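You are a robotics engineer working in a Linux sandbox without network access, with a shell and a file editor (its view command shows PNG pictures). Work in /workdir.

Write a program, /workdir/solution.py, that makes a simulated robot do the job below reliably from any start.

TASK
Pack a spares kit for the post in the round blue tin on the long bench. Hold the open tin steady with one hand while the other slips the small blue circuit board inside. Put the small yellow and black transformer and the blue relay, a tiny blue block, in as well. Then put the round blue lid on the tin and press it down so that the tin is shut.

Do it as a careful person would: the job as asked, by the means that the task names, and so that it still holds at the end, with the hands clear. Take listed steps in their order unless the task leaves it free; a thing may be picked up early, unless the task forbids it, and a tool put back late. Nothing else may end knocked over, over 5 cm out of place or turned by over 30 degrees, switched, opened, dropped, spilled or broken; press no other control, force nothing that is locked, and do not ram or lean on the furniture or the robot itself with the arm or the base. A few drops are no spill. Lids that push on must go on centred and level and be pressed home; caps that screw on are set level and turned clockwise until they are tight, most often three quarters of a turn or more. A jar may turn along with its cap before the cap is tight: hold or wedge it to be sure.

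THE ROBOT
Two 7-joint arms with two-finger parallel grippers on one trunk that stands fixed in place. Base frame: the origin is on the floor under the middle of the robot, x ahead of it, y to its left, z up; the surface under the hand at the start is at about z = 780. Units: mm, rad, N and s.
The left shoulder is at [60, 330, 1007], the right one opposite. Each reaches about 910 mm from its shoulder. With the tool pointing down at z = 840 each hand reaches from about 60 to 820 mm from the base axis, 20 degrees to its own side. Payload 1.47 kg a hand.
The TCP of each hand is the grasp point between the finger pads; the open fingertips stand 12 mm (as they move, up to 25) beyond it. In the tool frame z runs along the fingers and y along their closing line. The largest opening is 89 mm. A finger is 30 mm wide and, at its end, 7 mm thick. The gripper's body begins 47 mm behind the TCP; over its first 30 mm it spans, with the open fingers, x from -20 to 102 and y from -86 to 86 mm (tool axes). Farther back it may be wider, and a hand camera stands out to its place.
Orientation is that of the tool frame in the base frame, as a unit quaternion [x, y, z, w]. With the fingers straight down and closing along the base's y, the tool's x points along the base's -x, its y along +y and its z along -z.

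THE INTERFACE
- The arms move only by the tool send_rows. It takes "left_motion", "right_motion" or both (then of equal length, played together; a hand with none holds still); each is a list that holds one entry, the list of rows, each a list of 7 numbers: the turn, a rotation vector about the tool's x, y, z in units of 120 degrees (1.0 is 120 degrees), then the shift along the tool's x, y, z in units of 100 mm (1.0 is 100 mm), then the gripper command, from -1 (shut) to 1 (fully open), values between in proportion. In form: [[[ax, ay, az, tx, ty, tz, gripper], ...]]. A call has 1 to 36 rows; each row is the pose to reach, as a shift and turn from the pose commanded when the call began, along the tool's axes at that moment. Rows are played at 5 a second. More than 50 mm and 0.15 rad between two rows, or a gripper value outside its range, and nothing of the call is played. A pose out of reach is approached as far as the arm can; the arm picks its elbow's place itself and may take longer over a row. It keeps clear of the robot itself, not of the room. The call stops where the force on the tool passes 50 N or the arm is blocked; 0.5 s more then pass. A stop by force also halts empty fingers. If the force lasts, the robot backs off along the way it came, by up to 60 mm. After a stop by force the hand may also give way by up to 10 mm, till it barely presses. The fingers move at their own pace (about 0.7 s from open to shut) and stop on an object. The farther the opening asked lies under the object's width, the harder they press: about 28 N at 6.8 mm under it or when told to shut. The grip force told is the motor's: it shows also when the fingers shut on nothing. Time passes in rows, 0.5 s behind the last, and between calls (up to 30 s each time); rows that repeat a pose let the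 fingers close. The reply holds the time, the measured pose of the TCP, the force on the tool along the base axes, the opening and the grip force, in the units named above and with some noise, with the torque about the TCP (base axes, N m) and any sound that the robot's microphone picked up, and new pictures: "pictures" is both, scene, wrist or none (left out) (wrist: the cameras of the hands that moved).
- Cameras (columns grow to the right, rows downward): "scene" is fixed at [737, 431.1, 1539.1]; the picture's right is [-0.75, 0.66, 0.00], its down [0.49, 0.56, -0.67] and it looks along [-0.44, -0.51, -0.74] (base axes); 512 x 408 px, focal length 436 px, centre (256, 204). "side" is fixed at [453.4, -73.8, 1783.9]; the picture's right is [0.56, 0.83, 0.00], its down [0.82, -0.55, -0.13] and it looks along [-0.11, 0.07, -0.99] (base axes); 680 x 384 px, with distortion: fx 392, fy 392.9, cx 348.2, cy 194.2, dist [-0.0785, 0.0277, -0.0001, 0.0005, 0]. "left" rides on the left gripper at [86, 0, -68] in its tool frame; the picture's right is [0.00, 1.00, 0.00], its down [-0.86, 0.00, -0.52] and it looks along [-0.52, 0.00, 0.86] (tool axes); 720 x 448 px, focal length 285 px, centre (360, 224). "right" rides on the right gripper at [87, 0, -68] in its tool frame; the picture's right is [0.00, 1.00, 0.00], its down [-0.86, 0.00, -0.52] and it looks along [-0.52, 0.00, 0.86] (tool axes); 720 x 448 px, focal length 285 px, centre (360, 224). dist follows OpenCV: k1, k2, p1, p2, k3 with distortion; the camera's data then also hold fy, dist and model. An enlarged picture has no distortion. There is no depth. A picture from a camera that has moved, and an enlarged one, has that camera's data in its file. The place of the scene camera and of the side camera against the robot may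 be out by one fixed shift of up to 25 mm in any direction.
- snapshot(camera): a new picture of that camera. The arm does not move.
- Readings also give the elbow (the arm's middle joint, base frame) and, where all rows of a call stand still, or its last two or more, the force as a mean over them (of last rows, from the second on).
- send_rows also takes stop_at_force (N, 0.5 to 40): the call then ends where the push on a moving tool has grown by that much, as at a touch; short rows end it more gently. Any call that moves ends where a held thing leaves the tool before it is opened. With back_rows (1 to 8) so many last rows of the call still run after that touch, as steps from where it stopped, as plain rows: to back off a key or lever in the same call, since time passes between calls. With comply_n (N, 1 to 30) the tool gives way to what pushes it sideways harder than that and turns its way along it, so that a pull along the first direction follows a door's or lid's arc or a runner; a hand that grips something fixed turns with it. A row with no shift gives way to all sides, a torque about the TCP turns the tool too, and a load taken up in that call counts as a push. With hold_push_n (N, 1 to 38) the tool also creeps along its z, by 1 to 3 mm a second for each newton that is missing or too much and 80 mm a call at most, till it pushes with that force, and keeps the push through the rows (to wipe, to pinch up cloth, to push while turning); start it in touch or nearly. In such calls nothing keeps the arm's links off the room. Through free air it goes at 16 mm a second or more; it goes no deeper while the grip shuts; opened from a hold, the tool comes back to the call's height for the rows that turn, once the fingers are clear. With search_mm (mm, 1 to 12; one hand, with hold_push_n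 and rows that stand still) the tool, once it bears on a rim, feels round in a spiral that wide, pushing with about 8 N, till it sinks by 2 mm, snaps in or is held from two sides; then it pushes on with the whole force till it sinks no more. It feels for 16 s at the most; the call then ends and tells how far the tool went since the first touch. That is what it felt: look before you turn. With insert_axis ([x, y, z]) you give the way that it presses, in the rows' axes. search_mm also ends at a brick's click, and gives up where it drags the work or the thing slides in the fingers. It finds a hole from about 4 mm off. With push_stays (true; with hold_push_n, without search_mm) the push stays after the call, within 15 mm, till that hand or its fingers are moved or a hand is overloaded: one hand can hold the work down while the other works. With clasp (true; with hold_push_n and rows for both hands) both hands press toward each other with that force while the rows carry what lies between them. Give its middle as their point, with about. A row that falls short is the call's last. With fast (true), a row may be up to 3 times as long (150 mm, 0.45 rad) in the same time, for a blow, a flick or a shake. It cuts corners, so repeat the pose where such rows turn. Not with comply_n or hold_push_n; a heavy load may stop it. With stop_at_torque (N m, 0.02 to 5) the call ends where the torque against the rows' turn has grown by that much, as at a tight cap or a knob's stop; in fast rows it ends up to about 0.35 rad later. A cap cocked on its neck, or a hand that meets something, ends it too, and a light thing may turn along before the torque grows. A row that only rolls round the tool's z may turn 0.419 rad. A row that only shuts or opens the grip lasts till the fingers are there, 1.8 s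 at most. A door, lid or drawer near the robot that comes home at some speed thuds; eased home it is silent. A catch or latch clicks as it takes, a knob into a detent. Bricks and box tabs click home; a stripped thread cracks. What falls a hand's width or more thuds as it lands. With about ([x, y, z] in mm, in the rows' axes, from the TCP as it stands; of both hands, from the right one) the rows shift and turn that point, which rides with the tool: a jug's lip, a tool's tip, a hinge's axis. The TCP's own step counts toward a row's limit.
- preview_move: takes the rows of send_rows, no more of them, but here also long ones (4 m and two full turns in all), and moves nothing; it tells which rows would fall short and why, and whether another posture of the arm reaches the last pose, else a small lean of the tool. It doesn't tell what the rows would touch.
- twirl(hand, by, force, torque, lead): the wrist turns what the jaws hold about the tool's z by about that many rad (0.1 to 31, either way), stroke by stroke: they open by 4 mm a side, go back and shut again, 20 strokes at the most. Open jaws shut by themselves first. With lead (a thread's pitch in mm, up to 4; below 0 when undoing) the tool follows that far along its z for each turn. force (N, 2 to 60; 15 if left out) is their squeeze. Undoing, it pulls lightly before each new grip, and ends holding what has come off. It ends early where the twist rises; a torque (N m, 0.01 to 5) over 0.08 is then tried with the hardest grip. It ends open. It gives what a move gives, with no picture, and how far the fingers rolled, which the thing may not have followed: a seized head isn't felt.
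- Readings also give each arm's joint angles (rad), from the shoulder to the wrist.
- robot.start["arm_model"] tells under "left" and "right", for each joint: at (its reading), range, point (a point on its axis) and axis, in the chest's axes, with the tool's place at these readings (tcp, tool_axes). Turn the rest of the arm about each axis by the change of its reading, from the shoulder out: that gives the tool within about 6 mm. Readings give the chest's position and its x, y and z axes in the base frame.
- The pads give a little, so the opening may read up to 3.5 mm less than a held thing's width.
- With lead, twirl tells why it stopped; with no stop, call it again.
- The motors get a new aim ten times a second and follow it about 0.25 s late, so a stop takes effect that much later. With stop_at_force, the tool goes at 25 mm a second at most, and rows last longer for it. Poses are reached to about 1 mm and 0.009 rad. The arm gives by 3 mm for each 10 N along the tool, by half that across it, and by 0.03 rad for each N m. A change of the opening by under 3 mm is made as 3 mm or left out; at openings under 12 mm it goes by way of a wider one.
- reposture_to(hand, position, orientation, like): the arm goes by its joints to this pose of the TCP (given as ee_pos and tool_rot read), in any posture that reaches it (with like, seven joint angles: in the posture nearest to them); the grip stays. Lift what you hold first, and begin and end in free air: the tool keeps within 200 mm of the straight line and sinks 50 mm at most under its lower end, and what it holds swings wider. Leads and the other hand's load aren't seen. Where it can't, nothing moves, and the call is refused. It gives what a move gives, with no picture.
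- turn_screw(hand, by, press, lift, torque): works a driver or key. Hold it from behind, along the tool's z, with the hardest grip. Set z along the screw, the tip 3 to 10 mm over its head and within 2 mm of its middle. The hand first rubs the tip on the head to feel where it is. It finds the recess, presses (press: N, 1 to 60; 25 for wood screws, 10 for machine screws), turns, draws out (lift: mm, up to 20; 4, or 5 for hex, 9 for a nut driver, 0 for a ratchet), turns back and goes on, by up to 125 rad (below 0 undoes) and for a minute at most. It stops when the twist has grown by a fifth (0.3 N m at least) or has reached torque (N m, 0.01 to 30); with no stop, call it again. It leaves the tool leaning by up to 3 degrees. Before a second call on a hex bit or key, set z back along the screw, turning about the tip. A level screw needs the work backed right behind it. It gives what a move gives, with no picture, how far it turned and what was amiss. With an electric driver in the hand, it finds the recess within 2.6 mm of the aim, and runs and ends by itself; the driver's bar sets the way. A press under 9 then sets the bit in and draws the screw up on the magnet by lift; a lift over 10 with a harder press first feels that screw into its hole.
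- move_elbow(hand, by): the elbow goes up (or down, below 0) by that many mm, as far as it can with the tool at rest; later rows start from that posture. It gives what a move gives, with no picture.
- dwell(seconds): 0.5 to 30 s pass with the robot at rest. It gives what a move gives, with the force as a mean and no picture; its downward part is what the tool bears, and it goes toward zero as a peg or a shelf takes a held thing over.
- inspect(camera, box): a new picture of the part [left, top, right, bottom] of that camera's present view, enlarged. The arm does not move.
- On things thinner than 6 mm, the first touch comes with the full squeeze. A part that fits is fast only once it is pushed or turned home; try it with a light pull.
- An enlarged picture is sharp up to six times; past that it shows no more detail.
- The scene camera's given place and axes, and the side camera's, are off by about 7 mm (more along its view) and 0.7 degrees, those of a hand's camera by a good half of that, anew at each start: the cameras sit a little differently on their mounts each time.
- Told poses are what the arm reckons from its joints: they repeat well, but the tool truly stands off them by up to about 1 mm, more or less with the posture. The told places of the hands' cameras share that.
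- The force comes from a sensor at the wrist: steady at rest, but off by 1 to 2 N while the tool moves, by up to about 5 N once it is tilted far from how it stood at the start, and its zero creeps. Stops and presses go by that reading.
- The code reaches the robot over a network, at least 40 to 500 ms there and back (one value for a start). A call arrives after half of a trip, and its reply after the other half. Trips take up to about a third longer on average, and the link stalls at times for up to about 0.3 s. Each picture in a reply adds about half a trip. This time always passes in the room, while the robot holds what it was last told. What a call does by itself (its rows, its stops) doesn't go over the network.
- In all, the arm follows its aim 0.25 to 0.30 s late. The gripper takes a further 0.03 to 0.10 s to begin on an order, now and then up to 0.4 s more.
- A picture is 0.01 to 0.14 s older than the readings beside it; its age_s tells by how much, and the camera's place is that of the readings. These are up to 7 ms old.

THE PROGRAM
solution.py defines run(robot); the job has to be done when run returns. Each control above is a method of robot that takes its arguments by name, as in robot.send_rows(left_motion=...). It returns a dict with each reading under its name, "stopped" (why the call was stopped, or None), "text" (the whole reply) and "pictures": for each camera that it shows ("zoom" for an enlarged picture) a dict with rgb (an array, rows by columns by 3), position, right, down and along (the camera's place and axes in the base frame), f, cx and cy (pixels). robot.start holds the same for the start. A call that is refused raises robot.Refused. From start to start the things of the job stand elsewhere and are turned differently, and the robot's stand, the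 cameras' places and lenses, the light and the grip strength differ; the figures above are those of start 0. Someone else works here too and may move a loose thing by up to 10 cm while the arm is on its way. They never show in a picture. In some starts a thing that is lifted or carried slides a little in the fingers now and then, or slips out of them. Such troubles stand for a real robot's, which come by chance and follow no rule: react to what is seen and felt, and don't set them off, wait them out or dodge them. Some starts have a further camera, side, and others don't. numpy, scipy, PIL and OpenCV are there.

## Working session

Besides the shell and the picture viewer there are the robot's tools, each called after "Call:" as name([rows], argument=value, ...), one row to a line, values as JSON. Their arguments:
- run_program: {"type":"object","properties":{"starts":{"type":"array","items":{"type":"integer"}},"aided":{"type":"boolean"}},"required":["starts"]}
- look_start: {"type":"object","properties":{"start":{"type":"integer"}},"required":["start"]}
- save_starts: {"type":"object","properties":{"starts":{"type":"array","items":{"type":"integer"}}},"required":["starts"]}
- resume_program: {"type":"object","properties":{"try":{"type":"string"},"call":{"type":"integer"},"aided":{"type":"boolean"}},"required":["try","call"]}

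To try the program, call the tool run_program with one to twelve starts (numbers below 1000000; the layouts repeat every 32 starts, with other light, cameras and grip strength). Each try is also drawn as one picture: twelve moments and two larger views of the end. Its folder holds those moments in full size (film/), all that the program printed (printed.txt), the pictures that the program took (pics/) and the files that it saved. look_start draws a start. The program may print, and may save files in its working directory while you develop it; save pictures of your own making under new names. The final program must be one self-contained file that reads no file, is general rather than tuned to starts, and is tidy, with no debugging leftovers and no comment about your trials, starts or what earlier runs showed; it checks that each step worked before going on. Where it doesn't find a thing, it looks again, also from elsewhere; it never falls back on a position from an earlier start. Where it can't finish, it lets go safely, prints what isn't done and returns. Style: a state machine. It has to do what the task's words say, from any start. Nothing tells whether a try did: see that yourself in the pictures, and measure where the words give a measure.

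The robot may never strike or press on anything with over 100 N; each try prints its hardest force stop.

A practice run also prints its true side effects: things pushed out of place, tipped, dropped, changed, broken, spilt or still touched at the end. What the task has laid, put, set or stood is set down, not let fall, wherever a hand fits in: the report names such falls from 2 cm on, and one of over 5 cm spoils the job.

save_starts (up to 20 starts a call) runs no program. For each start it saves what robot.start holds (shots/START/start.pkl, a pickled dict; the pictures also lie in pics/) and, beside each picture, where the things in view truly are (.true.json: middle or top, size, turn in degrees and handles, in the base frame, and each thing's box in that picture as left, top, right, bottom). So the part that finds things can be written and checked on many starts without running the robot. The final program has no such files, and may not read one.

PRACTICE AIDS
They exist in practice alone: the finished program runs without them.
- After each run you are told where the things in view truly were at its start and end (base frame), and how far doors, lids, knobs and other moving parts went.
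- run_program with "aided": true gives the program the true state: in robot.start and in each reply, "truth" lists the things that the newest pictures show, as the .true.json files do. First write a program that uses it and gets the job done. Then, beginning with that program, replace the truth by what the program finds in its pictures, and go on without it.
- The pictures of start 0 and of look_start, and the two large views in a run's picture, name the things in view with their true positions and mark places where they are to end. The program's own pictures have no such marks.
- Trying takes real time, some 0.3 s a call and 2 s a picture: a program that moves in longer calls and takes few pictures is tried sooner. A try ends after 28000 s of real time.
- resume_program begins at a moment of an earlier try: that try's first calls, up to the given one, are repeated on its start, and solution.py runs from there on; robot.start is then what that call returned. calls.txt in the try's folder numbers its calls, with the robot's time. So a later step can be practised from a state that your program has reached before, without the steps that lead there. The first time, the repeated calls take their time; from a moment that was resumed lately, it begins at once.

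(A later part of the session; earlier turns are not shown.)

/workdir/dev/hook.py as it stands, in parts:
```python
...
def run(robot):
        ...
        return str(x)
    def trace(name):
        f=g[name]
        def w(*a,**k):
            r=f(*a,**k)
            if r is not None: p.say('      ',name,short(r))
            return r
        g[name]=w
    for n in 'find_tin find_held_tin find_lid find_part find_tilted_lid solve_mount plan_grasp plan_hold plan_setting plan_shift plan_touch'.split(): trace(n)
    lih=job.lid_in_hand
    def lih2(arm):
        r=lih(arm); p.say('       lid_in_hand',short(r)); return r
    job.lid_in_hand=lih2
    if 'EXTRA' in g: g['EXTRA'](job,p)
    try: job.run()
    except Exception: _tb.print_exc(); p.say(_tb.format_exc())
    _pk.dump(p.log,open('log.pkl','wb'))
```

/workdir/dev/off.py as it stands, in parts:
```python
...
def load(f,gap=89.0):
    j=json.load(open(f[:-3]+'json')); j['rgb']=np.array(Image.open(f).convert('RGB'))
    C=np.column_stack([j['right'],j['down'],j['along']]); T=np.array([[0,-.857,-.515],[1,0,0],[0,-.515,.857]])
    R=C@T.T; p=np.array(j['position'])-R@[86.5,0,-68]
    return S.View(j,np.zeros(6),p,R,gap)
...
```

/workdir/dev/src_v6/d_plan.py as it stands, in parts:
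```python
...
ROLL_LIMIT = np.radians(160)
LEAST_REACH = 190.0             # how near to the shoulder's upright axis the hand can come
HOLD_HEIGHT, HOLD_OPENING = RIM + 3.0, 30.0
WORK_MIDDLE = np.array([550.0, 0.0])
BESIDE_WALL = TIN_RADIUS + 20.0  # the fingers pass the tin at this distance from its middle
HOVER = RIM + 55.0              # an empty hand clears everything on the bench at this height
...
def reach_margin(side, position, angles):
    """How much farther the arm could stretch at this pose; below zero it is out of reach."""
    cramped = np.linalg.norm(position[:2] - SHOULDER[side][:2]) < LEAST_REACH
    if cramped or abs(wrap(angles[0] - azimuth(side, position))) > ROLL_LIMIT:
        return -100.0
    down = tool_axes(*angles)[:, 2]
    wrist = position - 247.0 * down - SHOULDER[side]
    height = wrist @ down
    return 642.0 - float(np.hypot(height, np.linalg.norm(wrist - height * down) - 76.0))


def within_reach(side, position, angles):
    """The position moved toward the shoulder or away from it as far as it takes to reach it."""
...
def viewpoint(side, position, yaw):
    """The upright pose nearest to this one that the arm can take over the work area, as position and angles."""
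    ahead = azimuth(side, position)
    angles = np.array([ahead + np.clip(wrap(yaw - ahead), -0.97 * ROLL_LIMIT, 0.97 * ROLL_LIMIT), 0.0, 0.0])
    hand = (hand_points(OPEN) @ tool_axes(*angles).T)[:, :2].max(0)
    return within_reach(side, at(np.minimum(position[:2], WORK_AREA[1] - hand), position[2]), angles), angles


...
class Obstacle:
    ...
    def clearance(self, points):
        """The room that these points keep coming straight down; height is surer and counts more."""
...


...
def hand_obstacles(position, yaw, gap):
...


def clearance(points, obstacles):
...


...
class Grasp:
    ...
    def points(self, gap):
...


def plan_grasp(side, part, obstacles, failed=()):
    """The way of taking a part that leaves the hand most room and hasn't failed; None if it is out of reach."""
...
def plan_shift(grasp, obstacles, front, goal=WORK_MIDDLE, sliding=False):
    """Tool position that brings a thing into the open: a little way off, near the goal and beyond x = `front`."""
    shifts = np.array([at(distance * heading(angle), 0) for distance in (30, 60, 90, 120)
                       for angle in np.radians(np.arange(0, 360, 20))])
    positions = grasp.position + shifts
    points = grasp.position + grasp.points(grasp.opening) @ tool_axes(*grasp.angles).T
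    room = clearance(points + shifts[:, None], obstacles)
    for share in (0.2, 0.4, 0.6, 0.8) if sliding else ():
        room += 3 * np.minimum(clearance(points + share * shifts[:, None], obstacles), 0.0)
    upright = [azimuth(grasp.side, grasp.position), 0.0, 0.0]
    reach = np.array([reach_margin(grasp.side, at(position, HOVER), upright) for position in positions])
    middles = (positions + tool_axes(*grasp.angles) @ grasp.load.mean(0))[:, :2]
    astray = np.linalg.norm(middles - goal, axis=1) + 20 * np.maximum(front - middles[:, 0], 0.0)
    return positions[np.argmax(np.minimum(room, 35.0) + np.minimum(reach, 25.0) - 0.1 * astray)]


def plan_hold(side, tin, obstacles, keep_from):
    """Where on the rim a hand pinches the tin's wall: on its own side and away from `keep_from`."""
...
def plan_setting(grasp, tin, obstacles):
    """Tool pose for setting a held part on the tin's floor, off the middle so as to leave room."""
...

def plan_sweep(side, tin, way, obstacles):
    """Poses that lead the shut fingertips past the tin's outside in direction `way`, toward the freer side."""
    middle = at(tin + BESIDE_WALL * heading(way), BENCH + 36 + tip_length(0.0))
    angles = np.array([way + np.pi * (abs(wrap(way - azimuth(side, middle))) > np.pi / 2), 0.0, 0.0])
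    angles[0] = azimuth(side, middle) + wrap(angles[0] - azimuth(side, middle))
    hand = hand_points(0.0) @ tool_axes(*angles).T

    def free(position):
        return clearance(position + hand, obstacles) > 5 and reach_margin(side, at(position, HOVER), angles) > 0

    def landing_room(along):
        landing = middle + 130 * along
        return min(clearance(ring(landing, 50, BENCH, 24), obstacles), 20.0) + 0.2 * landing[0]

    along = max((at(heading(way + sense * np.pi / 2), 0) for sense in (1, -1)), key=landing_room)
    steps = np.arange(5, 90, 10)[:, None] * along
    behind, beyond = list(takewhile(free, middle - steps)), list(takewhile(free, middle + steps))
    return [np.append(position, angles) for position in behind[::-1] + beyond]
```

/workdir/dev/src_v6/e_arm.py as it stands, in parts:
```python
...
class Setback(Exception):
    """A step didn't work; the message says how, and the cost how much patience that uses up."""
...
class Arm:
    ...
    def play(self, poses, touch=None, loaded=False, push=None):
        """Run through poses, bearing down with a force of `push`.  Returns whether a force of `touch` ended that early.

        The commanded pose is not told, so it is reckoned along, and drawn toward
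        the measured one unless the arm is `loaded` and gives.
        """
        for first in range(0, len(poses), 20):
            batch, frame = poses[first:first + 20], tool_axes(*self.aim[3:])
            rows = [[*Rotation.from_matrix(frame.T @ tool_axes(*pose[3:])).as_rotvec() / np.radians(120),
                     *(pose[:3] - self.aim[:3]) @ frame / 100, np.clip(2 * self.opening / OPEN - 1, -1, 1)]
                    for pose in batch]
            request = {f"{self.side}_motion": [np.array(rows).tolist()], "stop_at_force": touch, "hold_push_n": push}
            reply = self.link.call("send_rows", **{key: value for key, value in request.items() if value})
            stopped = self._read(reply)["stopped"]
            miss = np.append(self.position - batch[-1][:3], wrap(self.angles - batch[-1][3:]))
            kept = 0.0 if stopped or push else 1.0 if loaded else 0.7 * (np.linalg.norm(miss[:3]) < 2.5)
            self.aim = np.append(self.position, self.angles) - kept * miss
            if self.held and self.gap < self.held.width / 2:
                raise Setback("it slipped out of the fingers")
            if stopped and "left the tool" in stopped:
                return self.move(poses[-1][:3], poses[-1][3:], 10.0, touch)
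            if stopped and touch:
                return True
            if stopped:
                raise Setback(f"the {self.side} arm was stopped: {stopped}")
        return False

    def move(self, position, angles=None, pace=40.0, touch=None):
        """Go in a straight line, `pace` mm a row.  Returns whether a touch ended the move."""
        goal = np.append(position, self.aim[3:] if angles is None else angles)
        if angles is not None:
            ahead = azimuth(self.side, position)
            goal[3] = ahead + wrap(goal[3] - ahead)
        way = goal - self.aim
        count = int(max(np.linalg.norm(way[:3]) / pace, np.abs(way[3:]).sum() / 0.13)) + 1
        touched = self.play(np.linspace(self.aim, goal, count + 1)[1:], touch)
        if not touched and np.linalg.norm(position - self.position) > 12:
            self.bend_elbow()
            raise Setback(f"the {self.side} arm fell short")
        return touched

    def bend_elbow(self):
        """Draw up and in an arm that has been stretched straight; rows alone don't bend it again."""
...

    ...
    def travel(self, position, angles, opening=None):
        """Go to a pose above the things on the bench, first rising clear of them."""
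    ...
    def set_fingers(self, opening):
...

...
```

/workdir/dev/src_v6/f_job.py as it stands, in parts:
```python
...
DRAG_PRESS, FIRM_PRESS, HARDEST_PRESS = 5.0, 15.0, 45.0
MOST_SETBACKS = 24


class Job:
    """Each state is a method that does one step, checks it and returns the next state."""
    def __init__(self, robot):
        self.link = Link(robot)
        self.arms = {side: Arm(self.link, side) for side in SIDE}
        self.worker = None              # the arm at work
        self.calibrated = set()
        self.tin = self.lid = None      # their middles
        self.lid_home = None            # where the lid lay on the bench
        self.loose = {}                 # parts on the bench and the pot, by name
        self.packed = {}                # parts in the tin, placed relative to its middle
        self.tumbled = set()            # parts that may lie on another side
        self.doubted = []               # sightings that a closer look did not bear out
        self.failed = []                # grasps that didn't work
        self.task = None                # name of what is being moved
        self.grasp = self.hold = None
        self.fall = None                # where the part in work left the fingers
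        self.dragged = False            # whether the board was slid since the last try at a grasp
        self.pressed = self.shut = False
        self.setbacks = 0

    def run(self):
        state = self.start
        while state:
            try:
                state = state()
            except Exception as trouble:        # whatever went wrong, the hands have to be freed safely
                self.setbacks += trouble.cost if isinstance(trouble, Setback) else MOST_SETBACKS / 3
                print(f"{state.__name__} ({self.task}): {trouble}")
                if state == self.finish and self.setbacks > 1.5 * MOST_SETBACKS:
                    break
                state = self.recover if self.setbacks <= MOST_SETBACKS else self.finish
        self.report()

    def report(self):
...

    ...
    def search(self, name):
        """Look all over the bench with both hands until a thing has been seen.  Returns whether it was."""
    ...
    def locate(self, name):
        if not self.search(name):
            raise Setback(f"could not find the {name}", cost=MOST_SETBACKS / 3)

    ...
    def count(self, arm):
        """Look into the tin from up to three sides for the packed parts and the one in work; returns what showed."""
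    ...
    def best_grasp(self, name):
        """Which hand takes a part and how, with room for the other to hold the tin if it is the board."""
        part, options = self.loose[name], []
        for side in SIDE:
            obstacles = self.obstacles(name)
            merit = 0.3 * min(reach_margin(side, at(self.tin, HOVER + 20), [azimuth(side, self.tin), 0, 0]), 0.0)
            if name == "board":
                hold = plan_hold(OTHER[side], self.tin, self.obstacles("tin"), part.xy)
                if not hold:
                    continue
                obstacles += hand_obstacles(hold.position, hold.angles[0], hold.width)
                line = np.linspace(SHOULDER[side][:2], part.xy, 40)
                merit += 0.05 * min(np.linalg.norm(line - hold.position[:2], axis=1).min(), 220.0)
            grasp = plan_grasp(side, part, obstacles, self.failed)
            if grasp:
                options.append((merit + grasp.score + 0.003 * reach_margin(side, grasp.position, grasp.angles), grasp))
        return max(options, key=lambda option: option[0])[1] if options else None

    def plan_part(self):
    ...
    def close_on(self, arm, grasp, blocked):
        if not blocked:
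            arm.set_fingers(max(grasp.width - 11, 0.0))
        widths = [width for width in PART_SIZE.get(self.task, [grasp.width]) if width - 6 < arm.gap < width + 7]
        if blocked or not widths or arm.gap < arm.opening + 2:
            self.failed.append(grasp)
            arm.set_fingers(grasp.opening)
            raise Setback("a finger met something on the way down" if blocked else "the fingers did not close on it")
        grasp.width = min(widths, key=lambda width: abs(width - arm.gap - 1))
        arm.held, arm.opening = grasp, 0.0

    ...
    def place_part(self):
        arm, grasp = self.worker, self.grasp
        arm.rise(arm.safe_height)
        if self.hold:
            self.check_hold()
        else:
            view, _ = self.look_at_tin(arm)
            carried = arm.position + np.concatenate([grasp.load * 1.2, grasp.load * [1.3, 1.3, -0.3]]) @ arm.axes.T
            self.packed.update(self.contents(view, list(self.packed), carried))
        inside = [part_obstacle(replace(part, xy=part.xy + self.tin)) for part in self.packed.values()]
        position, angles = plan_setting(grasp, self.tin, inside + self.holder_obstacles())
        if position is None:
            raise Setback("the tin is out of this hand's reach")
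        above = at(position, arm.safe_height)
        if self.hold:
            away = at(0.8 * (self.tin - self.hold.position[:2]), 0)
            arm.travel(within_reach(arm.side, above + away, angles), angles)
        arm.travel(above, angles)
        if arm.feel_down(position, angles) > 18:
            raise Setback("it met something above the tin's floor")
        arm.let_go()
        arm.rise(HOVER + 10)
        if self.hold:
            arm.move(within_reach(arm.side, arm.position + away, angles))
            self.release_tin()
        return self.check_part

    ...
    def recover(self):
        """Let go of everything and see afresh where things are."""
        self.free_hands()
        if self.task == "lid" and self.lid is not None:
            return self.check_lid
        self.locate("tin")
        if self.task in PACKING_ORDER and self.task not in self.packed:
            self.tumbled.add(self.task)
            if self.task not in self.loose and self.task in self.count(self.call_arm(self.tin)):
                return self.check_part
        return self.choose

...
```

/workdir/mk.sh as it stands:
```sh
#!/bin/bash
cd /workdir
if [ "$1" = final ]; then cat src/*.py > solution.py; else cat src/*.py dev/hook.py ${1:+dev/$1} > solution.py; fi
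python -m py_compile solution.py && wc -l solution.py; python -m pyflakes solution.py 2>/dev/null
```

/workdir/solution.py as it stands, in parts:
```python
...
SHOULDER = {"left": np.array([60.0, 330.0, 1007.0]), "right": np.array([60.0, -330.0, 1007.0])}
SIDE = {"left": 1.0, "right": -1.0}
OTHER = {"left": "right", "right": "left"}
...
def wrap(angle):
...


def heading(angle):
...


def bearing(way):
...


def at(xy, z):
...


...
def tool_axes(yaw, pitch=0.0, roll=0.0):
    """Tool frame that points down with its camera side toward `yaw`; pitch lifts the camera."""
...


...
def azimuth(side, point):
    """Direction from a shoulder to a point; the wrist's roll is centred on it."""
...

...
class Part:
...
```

Call:
run_program(starts=[30], aided=true)

```text
start 30: the program ran to its end; ended at 10 s after 45 calls; force stops 0; side effects: none; picture: runs/037_start30/film.png
truly, at the start (base frame, mm): timing board middle [620.0, -97.0, 786.0], turned -11.0 degrees; biscuit tin middle [348.0, -108.0, 822.0], turned -87.0 degrees; transformer middle [554.0, 55.0, 795.0], turned -60.0 degrees; relay middle [571.0, -228.0, 790.0], turned -143.0 degrees; yellow pot middle [400.0, -290.0, 830.0], turned 180.0 degrees; lid middle [400.0, 200.0, 797.0], turned 180.0 degrees; power board middle [540.0, -580.0, 813.0], turned -87.0 degrees
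truly, at the end (base frame, mm): timing board middle [620.0, -97.0, 786.0], turned -11.0 degrees; biscuit tin middle [348.0, -108.0, 822.0], turned -87.0 degrees; transformer middle [554.0, 55.0, 795.0], turned -60.0 degrees; relay middle [571.0, -228.0, 790.0], turned -143.0 degrees; yellow pot middle [400.0, -290.0, 830.0], turned 180.0 degrees; lid middle [400.0, 200.0, 797.0], turned 180.0 degrees; power board middle [540.0, -580.0, 813.0], turned -87.0 degrees
```

```bash
cd /workdir && ./mk.sh final; head -2 runs/037_start30/out.txt; cut -c1-130 runs/037_start30/out.txt | sed -n 3,8p
```

```text
1586 solution.py
0.3 800 0 0 right hand would fall short: row 23, 24, 25, 26 (row 23: joint 4 at its end (1 is at the shoulder); short by 6.0 mm and 0.0 rad; another posture of the arm reaches the last pose)
0.3 800 2.5 0 right hand would fall short: row 23, 24, 25, 26 (row 23: joint 4 at its end (1 is at the shoulder); short by 6.0 mm and 0.0 rad; another posture of the arm reaches the last pose)
0.3 800 0 12 right hand would fall short: row 18, 19, 20, 21, 22, 23, 24, 25, 26 (row 18: joint 4 at its end (1 is at the shoulder
0.3 800 0 24 right hand would fall short: row 18, 19, 20, 21, 22, 23, 24, 25, 26 (row 18: the arm would meet the robot's body; sho
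0.3 800 1.57 24 right hand would fall short: row 24, 25, 26 (row 24: the arm would meet the robot's body; short by 6.0 mm and 0.0 
0.3 800 -1.57 24 right hand would fall short: row 25, 26 (row 25: the arm would meet the robot's body; short by 11.0 mm and 0.0 ra
0.3 800 2.6 24 every row is in reach
0.3 920 0 0 every row is in reach
```

```bash
cd /workdir && python - <<'E'
import re,numpy as np
for l in open('runs/037_start30/out.txt'):
    az,z,yaw,p=map(float,l.split()[:4]); m=re.search(r'\(row (\d+): (.{0,22})',l)
    if not m: print(az,z,yaw,p,'ok'); continue
    d=380-10*(int(m.group(1))-1); s=247*np.sin(np.radians(p))
    w=np.hypot(d-s*np.cos(yaw),s*np.sin(yaw)); print(az,z,yaw,p,'tcp',d,'wrist',round(w),m.group(2))
E
```

```text
0.3 800.0 0.0 0.0 tcp 160 wrist 160 joint 4 at its end (1 
0.3 800.0 2.5 0.0 tcp 160 wrist 160 joint 4 at its end (1 
0.3 800.0 0.0 12.0 tcp 210 wrist 159 joint 4 at its end (1 
0.3 800.0 0.0 24.0 tcp 210 wrist 110 the arm would meet the
0.3 800.0 1.57 24.0 tcp 150 wrist 180 the arm would meet the
0.3 800.0 -1.57 24.0 tcp 140 wrist 172 the arm would meet the
0.3 800.0 2.6 24.0 ok
0.3 920.0 0.0 0.0 ok
0.3 920.0 2.5 0.0 ok
0.3 920.0 0.0 12.0 tcp 140 wrist 89 the arm would meet the
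0.3 920.0 0.0 24.0 tcp 190 wrist 90 joint 2, 4 at its end 
0.3 920.0 1.57 24.0 tcp 130 wrist 164 the arm would meet the
0.3 920.0 -1.57 24.0 tcp 140 wrist 172 the arm would meet the
0.3 920.0 2.6 24.0 ok
0.3 1070.0 0.0 0.0 ok
0.3 1070.0 2.5 0.0 ok
0.3 1070.0 0.0 12.0 ok
0.3 1070.0 0.0 24.0 ok
0.3 1070.0 1.57 24.0 ok
0.3 1070.0 -1.57 24.0 ok
0.3 1070.0 2.6 24.0 ok
0.9 800.0 0.0 0.0 tcp 160 wrist 160 joint 4 at its end (1 
0.9 800.0 2.5 0.0 tcp 270 wrist 270 the arm would meet the
0.9 800.0 0.0 12.0 tcp 210 wrist 159 joint 4 at its end (1 
0.9 800.0 0.0 24.0 tcp 210 wrist 110 the arm would meet the
0.9 800.0 1.57 24.0 tcp 140 wrist 172 the arm would meet the
0.9 800.0 -1.57 24.0 tcp 140 wrist 172 the arm would meet the
0.9 800.0 2.6 24.0 ok
0.9 920.0 0.0 0.0 ok
0.9 920.0 2.5 0.0 tcp 210 wrist 210 the arm would meet the
0.9 920.0 0.0 12.0 tcp 140 wrist 89 the arm would meet the
0.9 920.0 0.0 24.0 tcp 190 wrist 90 joint 2, 4 at its end 
0.9 920.0 1.57 24.0 tcp 130 wrist 164 the arm would meet the
0.9 920.0 -1.57 24.0 tcp 130 wrist 164 the arm would meet the
0.9 920.0 2.6 24.0 ok
0.9 1070.0 0.0 0.0 ok
0.9 1070.0 2.5 0.0 ok
0.9 1070.0 0.0 12.0 ok
0.9 1070.0 0.0 24.0 ok
0.9 1070.0 1.57 24.0 ok
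0.9 1070.0 -1.57 24.0 ok
0.9 1070.0 2.6 24.0 ok
```

```bash
cd /workdir && python - <<'E'
def sub(p,old,new):
    s=open(p).read(); assert s.count(old)==1,(p,old,s.count(old)); open(p,'w').write(s.replace(old,new))
P='src/d_plan.py'
sub(P,"LEAST_REACH = 190.0             # how near to the shoulder's upright axis the hand can come","LEAST_REACH = 190.0             # how near to the shoulder's upright axis hand and wrist can come")
sub(P,'''    cramped = np.linalg.norm(position[:2] - SHOULDER[side][:2]) < LEAST_REACH
    if cramped or abs(wrap(angles[0] - azimuth(side, position))) > ROLL_LIMIT:
        return -100.0
    down = tool_axes(*angles)[:, 2]
    wrist = position - 247.0 * down - SHOULDER[side]
''','''    down, hand = tool_axes(*angles)[:, 2], position - SHOULDER[side]
    wrist = hand - 247.0 * down
    cramped = min(np.linalg.norm(hand[:2]), np.linalg.norm(wrist[:2])) < LEAST_REACH
    if cramped or abs(wrap(angles[0] - bearing(hand))) > ROLL_LIMIT:
        return -100.0
''')
sub(P,'''    """Tool position that brings a thing into the open: a little way off, near the goal and beyond x = `front`."""
    shifts = np.array([at(distance * heading(angle), 0) for distance in (30, 60, 90, 120)
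                       for angle in np.radians(np.arange(0, 360, 20))])
''','''    """Tool position that brings a thing into the open, near the goal and beyond x = `front`."""
    shifts = np.array([at(distance * heading(angle), 0) for distance in range(30, 121 if sliding else 301, 30)
                       for angle in np.radians(np.arange(0, 360, 15))])
''')
sub(P,'''    reach = np.array([reach_margin(grasp.side, at(position, HOVER), upright) for position in positions])
''','''    reach = np.array([min(reach_margin(grasp.side, at(position, HOVER), angles) for angles in (grasp.angles, upright))
                      for position in positions])
''')
sub(P,'''def plan_sweep(''','''def plan_approach(side, start, above, yaw, holder):
    """A pose in the open, from which a hand comes straight in over the rim, well clear of the holding hand."""
    away = bearing(above[:2] - holder[:2])
    way = away + np.clip(wrap(bearing(start - above) - away), -APPROACH_PLAY, APPROACH_PLAY)
    return viewpoint(side, above + at(APPROACH * heading(way), 0), yaw)


def plan_sweep(''')
sub(P,'''WORK_MIDDLE = ''','''APPROACH, APPROACH_PLAY = 160.0, np.radians(70)
WORK_MIDDLE = ''')

P='src/e_arm.py'
sub(P,'''            if stopped:
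                raise Setback(f"the {self.side} arm was stopped: {stopped}")
''','''            if stopped:
                raise Setback(f"the {self.side} arm was stopped: {stopped}")
            if not (loaded or push) and (np.linalg.norm(miss[:3]) > 12 or np.abs(miss[3:]).max() > 0.1):
                self.bend_elbow()
                raise Setback(f"the {self.side} arm fell short")
''')
sub(P,'''        touched = self.play(np.linspace(self.aim, goal, count + 1)[1:], touch)
        if not touched and np.linalg.norm(position - self.position) > 12:
            self.bend_elbow()
            raise Setback(f"the {self.side} arm fell short")
        return touched
''','''        return self.play(np.linspace(self.aim, goal, count + 1)[1:], touch)
''')

P='src/f_job.py'
sub(P,'''        """Which hand takes a part and how, with room for the other to hold the tin if it is the board."""
        part, options = self.loose[name], []
        for side in SIDE:
            obstacles = self.obstacles(name)
            merit = 0.3 * min(reach_margin(side, at(self.tin, HOVER + 20), [azimuth(side, self.tin), 0, 0]), 0.0)
            if name == "board":
                hold = plan_hold(OTHER[side], self.tin, self.obstacles("tin"), part.xy)
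                if not hold:
                    continue
                obstacles += hand_obstacles(hold.position, hold.angles[0], hold.width)
                line = np.linspace(SHOULDER[side][:2], part.xy, 40)
                merit += 0.05 * min(np.linalg.norm(line - hold.position[:2], axis=1).min(), 220.0)
            grasp = plan_grasp(side, part, obstacles, self.failed)
            if grasp:
                options.append((merit + grasp.score + 0.003 * reach_margin(side, grasp.position, grasp.angles), grasp))
        return max(options, key=lambda option: option[0])[1] if options else None
''','''        """Which hand takes a part and how.  The board goes straight in only past a hand that holds the tin."""
        part, options = self.loose[name], []
        for side in SIDE:
            merit = 0.3 * min(reach_margin(side, at(self.tin, HOVER + 20), [azimuth(side, self.tin), 0, 0]), 0.0)
            alone = plan_grasp(side, part, self.obstacles(name), self.failed)
            if not alone:
                continue
            merit += 0.003 * reach_margin(side, alone.position, alone.angles)
            options.append((merit + alone.score, replace(alone, awkward=alone.awkward or name == "board")))
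            hold = name == "board" and plan_hold(OTHER[side], self.tin, self.obstacles("tin"), part.xy)
            if hold:
                holder = hand_obstacles(hold.position, hold.angles[0], hold.width)
                grasp = plan_grasp(side, part, self.obstacles(name) + holder, self.failed)
                line = np.linspace(SHOULDER[side][:2], part.xy, 40)
                merit += 0.05 * min(np.linalg.norm(line - hold.position[:2], axis=1).min(), 220.0)
                options += [] if grasp.awkward or grasp.room < 2.0 else [(merit + grasp.score, grasp)]
        return max(options, key=lambda option: option[0])[1] if options else None
''')
sub(P,'''            self.failed.append(grasp)
            arm.set_fingers(grasp.opening)
''','''            arm.set_fingers(grasp.opening)
''')
sub(P,'''        if self.hold:
            away = at(0.8 * (self.tin - self.hold.position[:2]), 0)
            arm.travel(within_reach(arm.side, above + away, angles), angles)
''','''        if self.hold:
            approach = plan_approach(arm.side, arm.position, above, angles[0], self.hold.position)
            arm.travel(*approach)
''')
sub(P,'''            arm.move(within_reach(arm.side, arm.position + away, angles))
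''','''            arm.travel(*approach)
''')
sub(P,'''        """Let go of everything and see afresh where things are."""
''','''        """Let go of everything and see afresh where things are."""
        if self.task in self.loose and self.grasp:
            self.failed.append(self.grasp)
''')
E
sed -i "s/plan_shift plan_touch'/plan_shift plan_touch plan_approach'/" dev/hook.py
./mk.sh final; awk 'length>120{print FILENAME": "FNR}' solution.py
cat > dev/t23.py <<'E'
from off import *
np.set_printoptions(precision=0,suppress=True)
import time
def job(tin,lid,parts):
    j=S.Job.__new__(S.Job); j.tin=np.array(tin,float); j.lid=np.array(lid,float); j.failed=[]; j.hold=None
    j.loose={n:S.Part(n,np.array(p[:2],float),np.radians(p[2]),780.,S.UPRIGHT) for n,p in parts.items()}; return j
def show(g): return f"{g.side} {g.position} {np.degrees(g.angles)} op{g.opening} room{g.room:.1f} awk{g.awkward}"
j=job((348,-107),(400,200),dict(board=(314,-258,-2),transformer=(554,55,-60),relay=(571,-227,-143),pot=(411,-297,0)))
t=time.time(); g=j.best_grasp('board'); print(show(g),time.time()-t); del j.loose['board']
t=time.time(); print(S.plan_shift(g,j.obstacles(),j.tin[0]),time.time()-t)
import json
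N={'timing board':'board','transformer':'transformer','relay':'relay','yellow pot':'pot'}
for s in range(32):
    T={}
    for f in glob.glob(f'/workdir/shots/{s}/pics/*.true.json'):
        d=json.load(open(f)); d=d if isinstance(d,list) else d.get('things',d)
        for t in d:
            if t['centre'][1]>-450: T[t['name']]=t
    if 'lid' not in T or 'biscuit tin' not in T or 'timing board' not in T: print(s,'?'); continue
    j=job(T['biscuit tin']['centre'][:2],T['lid']['centre'][:2],{N[k]:(*v['centre'][:2],v['yaw']) for k,v in T.items() if k in N})
    g=j.best_grasp('board'); out=show(g)
    if not g.awkward:
        h=S.plan_hold(S.OTHER[g.side],j.tin,j.obstacles('tin'),j.loose['board'].xy); ho=S.hand_obstacles(h.position,h.angles[0],h.width)
        pos,ang=S.plan_setting(g,j.tin,ho); above=S.at(pos,915); a,aa=S.plan_approach(g.side,S.at(g.position,915),above,ang[0],h.position)
        def room(p0,y0,p1,y1):
            y0=S.azimuth(g.side,p0)+S.wrap(y0-S.azimuth(g.side,p0)); y1=S.azimuth(g.side,p1)+S.wrap(y1-S.azimuth(g.side,p1))
            return min(S.clearance(p0+(p1-p0)*u+g.points(60)@S.tool_axes(y0+(y1-y0)*u).T,ho) for u in np.linspace(0,1,25))
        out+=f" | way{np.degrees(S.bearing(a[:2]-j.tin)):.0f} r{np.linalg.norm(a[:2]-j.tin):.0f} turn{room(S.at(g.position,915),g.angles[0],a,aa[0]):.0f} in{room(a,aa[0],above,ang[0]):.0f} end{room(above,ang[0],above,ang[0]):.0f}"
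    print(s,out)
E
cd dev; python t23.py
```

```text
1596 solution.py
left [ 271. -256.  805.] [-2. 24.  0.] op80.0 room9.9 awkTrue 0.30664539337158203
[ 530. -106.  805.] 0.06222343444824219
0 left [650.  22. 801.] [328.   0.   0.] op80.0 room43.9 awkFalse | way26 r177 turn99 in11 end11
1 left [617.  31. 801.] [349.   0.   0.] op80.0 room22.3 awkFalse | way22 r175 turn99 in10 end10
2 right [ 623. -138.  801.] [19.  0.  0.] op80.0 room42.0 awkFalse | way-16 r174 turn99 in11 end11
3 left [539. -86. 801.] [-28.   0.   0.] op80.0 room63.2 awkFalse | way18 r176 turn99 in10 end10
4 left [522. -58. 801.] [-56.   0.   0.] op80.0 room18.1 awkFalse | way18 r174 turn99 in10 end10
5 left [635. 102. 801.] [348.   0.   0.] op80.0 room47.3 awkFalse | way39 r182 turn99 in11 end11
6 left [560. -98. 801.] [328.   0.   0.] op80.0 room48.2 awkFalse | way19 r176 turn99 in11 end11
7 right [618. -48. 801.] [6. 0. 0.] op80.0 room10.8 awkFalse | way-32 r168 turn99 in8 end8
8 left [668.  33. 801.] [300.   0.   0.] op80.0 room34.8 awkFalse | way31 r187 turn99 in11 end11
9 left [622.  91. 801.] [46.  0.  0.] op80.0 room99.0 awkFalse | way29 r177 turn99 in11 end11
10 left [548. 128. 801.] [-87.   0.   0.] op80.0 room9.7 awkFalse | way62 r188 turn99 in10 end10
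11 left [604. -41. 801.] [38.  0.  0.] op80.0 room74.0 awkFalse | way26 r181 turn99 in10 end10
12 left [627. -70. 801.] [-43.   0.   0.] op80.0 room55.3 awkFalse | way20 r174 turn99 in10 end10
13 right [ 622. -203.  801.] [10.  0.  0.] op80.0 room33.3 awkFalse | way-34 r176 turn99 in11 end11
14 right [ 554. -100.  801.] [102.   0.   0.] op80.0 room33.7 awkFalse | way-30 r174 turn98 in11 end11
15 left [626. -60. 801.] [347.   0.   0.] op80.0 room64.8 awkFalse | way18 r173 turn99 in11 end11
16 right [ 553. -192.  801.] [101.   0.   0.] op80.0 room98.7 awkFalse | way-33 r177 turn99 in10 end10
17 right [ 628. -125.  801.] [317.   0.   0.] op80.0 room64.5 awkFalse | way-39 r173 turn99 in11 end11
18 left [624. 101. 801.] [249.   0.   0.] op80.0 room19.0 awkFalse | way31 r176 turn99 in11 end11
19 left [678.  11. 801.] [55.  0.  0.] op80.0 room58.1 awkFalse | way21 r182 turn99 in10 end10
20 left [602. -42. 801.] [302.   0.   0.] op80.0 room72.1 awkFalse | way23 r174 turn99 in11 end11
21 right [604. -45. 801.] [317.   0.   0.] op80.0 room64.5 awkFalse | way-28 r173 turn99 in11 end11
22 left [592.  32. 801.] [-66.   0.   0.] op80.0 room59.7 awkFalse | way27 r179 turn99 in10 end10
23 right [ 656. -128.  801.] [-36.   0.   0.] op80.0 room81.2 awkFalse | way-29 r176 turn99 in10 end10
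24 right [ 665. -134.  801.] [-59.   0.   0.] op80.0 room38.9 awkFalse | way-12 r174 turn99 in11 end11
25 left [600. -24. 801.] [237.   0.   0.] op80.0 room76.0 awkFalse | way21 r174 turn87 in11 end11
26 left [623. -53. 801.] [-41.   0.   0.] op80.0 room45.4 awkFalse | way18 r173 turn99 in11 end11
27 right [ 620. -251.  801.] [-67.   0.   0.] op80.0 room41.5 awkFalse | way-36 r174 turn99 in11 end11
28 right [615. -50. 801.] [360.   0.   0.] op80.0 room10.8 awkTrue
29 right [ 523. -290.  801.] [2. 0. 0.] op80.0 room20.3 awkFalse | way-40 r174 turn99 in11 end11
30 right [620. -97. 801.] [-11.   0.   0.] op80.0 room62.5 awkFalse | way-36 r174 turn99 in11 end11
31 left [599. -53. 801.] [-97.   0.   0.] op74.0 room7.2 awkFalse | way16 r173 turn91 in6 end6
```

```bash
cd /workdir && python - <<'E'
def sub(p,old,new):
    s=open(p).read(); assert s.count(old)==1,(p,old,s.count(old)); open(p,'w').write(s.replace(old,new))
P='src/f_job.py'
sub(P,"MOST_SETBACKS = 24\n","PATIENCE, STEP_COST = 40.0, 0.1  # every step uses up a little patience, a setback more\n")
sub(P,"        self.setbacks = 0\n","        self.patience = PATIENCE\n")
s=open(P).read(); a=s.index("        state = self.start\n"); b=s.index("        self.report()\n")
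s=s[:a]+'''        state = self.start
        while state and self.patience > -PATIENCE / 2:
            if self.patience < 0:
                state = self.finish
            try:
                self.patience -= STEP_COST
                state = state()
            except Exception as trouble:        # whatever went wrong, the hands have to be freed safely
                self.patience -= trouble.cost if isinstance(trouble, Setback) else PATIENCE / 3
                print(f"{state.__name__} ({self.task}): {trouble}")
                state = self.recover
'''+s[b:]
s=s.replace("cost=MOST_SETBACKS / 3","cost=PATIENCE / 3"); open(P,'w').write(s)
E
grep -n "MOST_SETBACKS\|setbacks" src/*.py; ./mk.sh
```

```text
src/f_job.py:587:    # ---- setbacks and the end
1656 solution.py
```

Call:
resume_program(try="036_start26014", call=63, aided=true)

```text
start 26014: the program ran to its end; ended at 733 s after 289 calls; force stops 0; side effects: none; picture: runs/038_start26014/film.png
truly, at the start (base frame, mm): timing board middle [620.0, -97.0, 786.0], turned -11.0 degrees; biscuit tin middle [348.0, -108.0, 822.0], turned -86.0 degrees; transformer middle [554.0, 55.0, 795.0], turned -60.0 degrees; relay middle [571.0, -227.0, 790.0], turned -143.0 degrees; yellow pot middle [400.0, -290.0, 830.0], turned -180.0 degrees; lid middle [400.0, 200.0, 797.0], turned -180.0 degrees
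truly, at the end (base frame, mm): timing board middle [362.0, -63.0, 790.0], turned 74.0 degrees; biscuit tin middle [355.0, -93.0, 822.0], turned -85.0 degrees; transformer middle [340.0, -144.0, 799.0], turned 74.0 degrees; relay middle [405.0, -102.0, 794.0], turned 169.0 degrees; yellow pot middle [417.0, -295.0, 830.0], turned 167.0 degrees; timing board middle [430.0, -760.0, 806.0], turned -85.0 degrees
pick_part (board): the left arm fell short
pick_part (board): the left arm fell short
pick_part (board): the left arm fell short
pick_part (board): a finger met something on the way down
pick_part (board): a finger met something on the way down
fit_lid (lid): it slipped out of the fingers
The kit is packed and the tin is shut.
```

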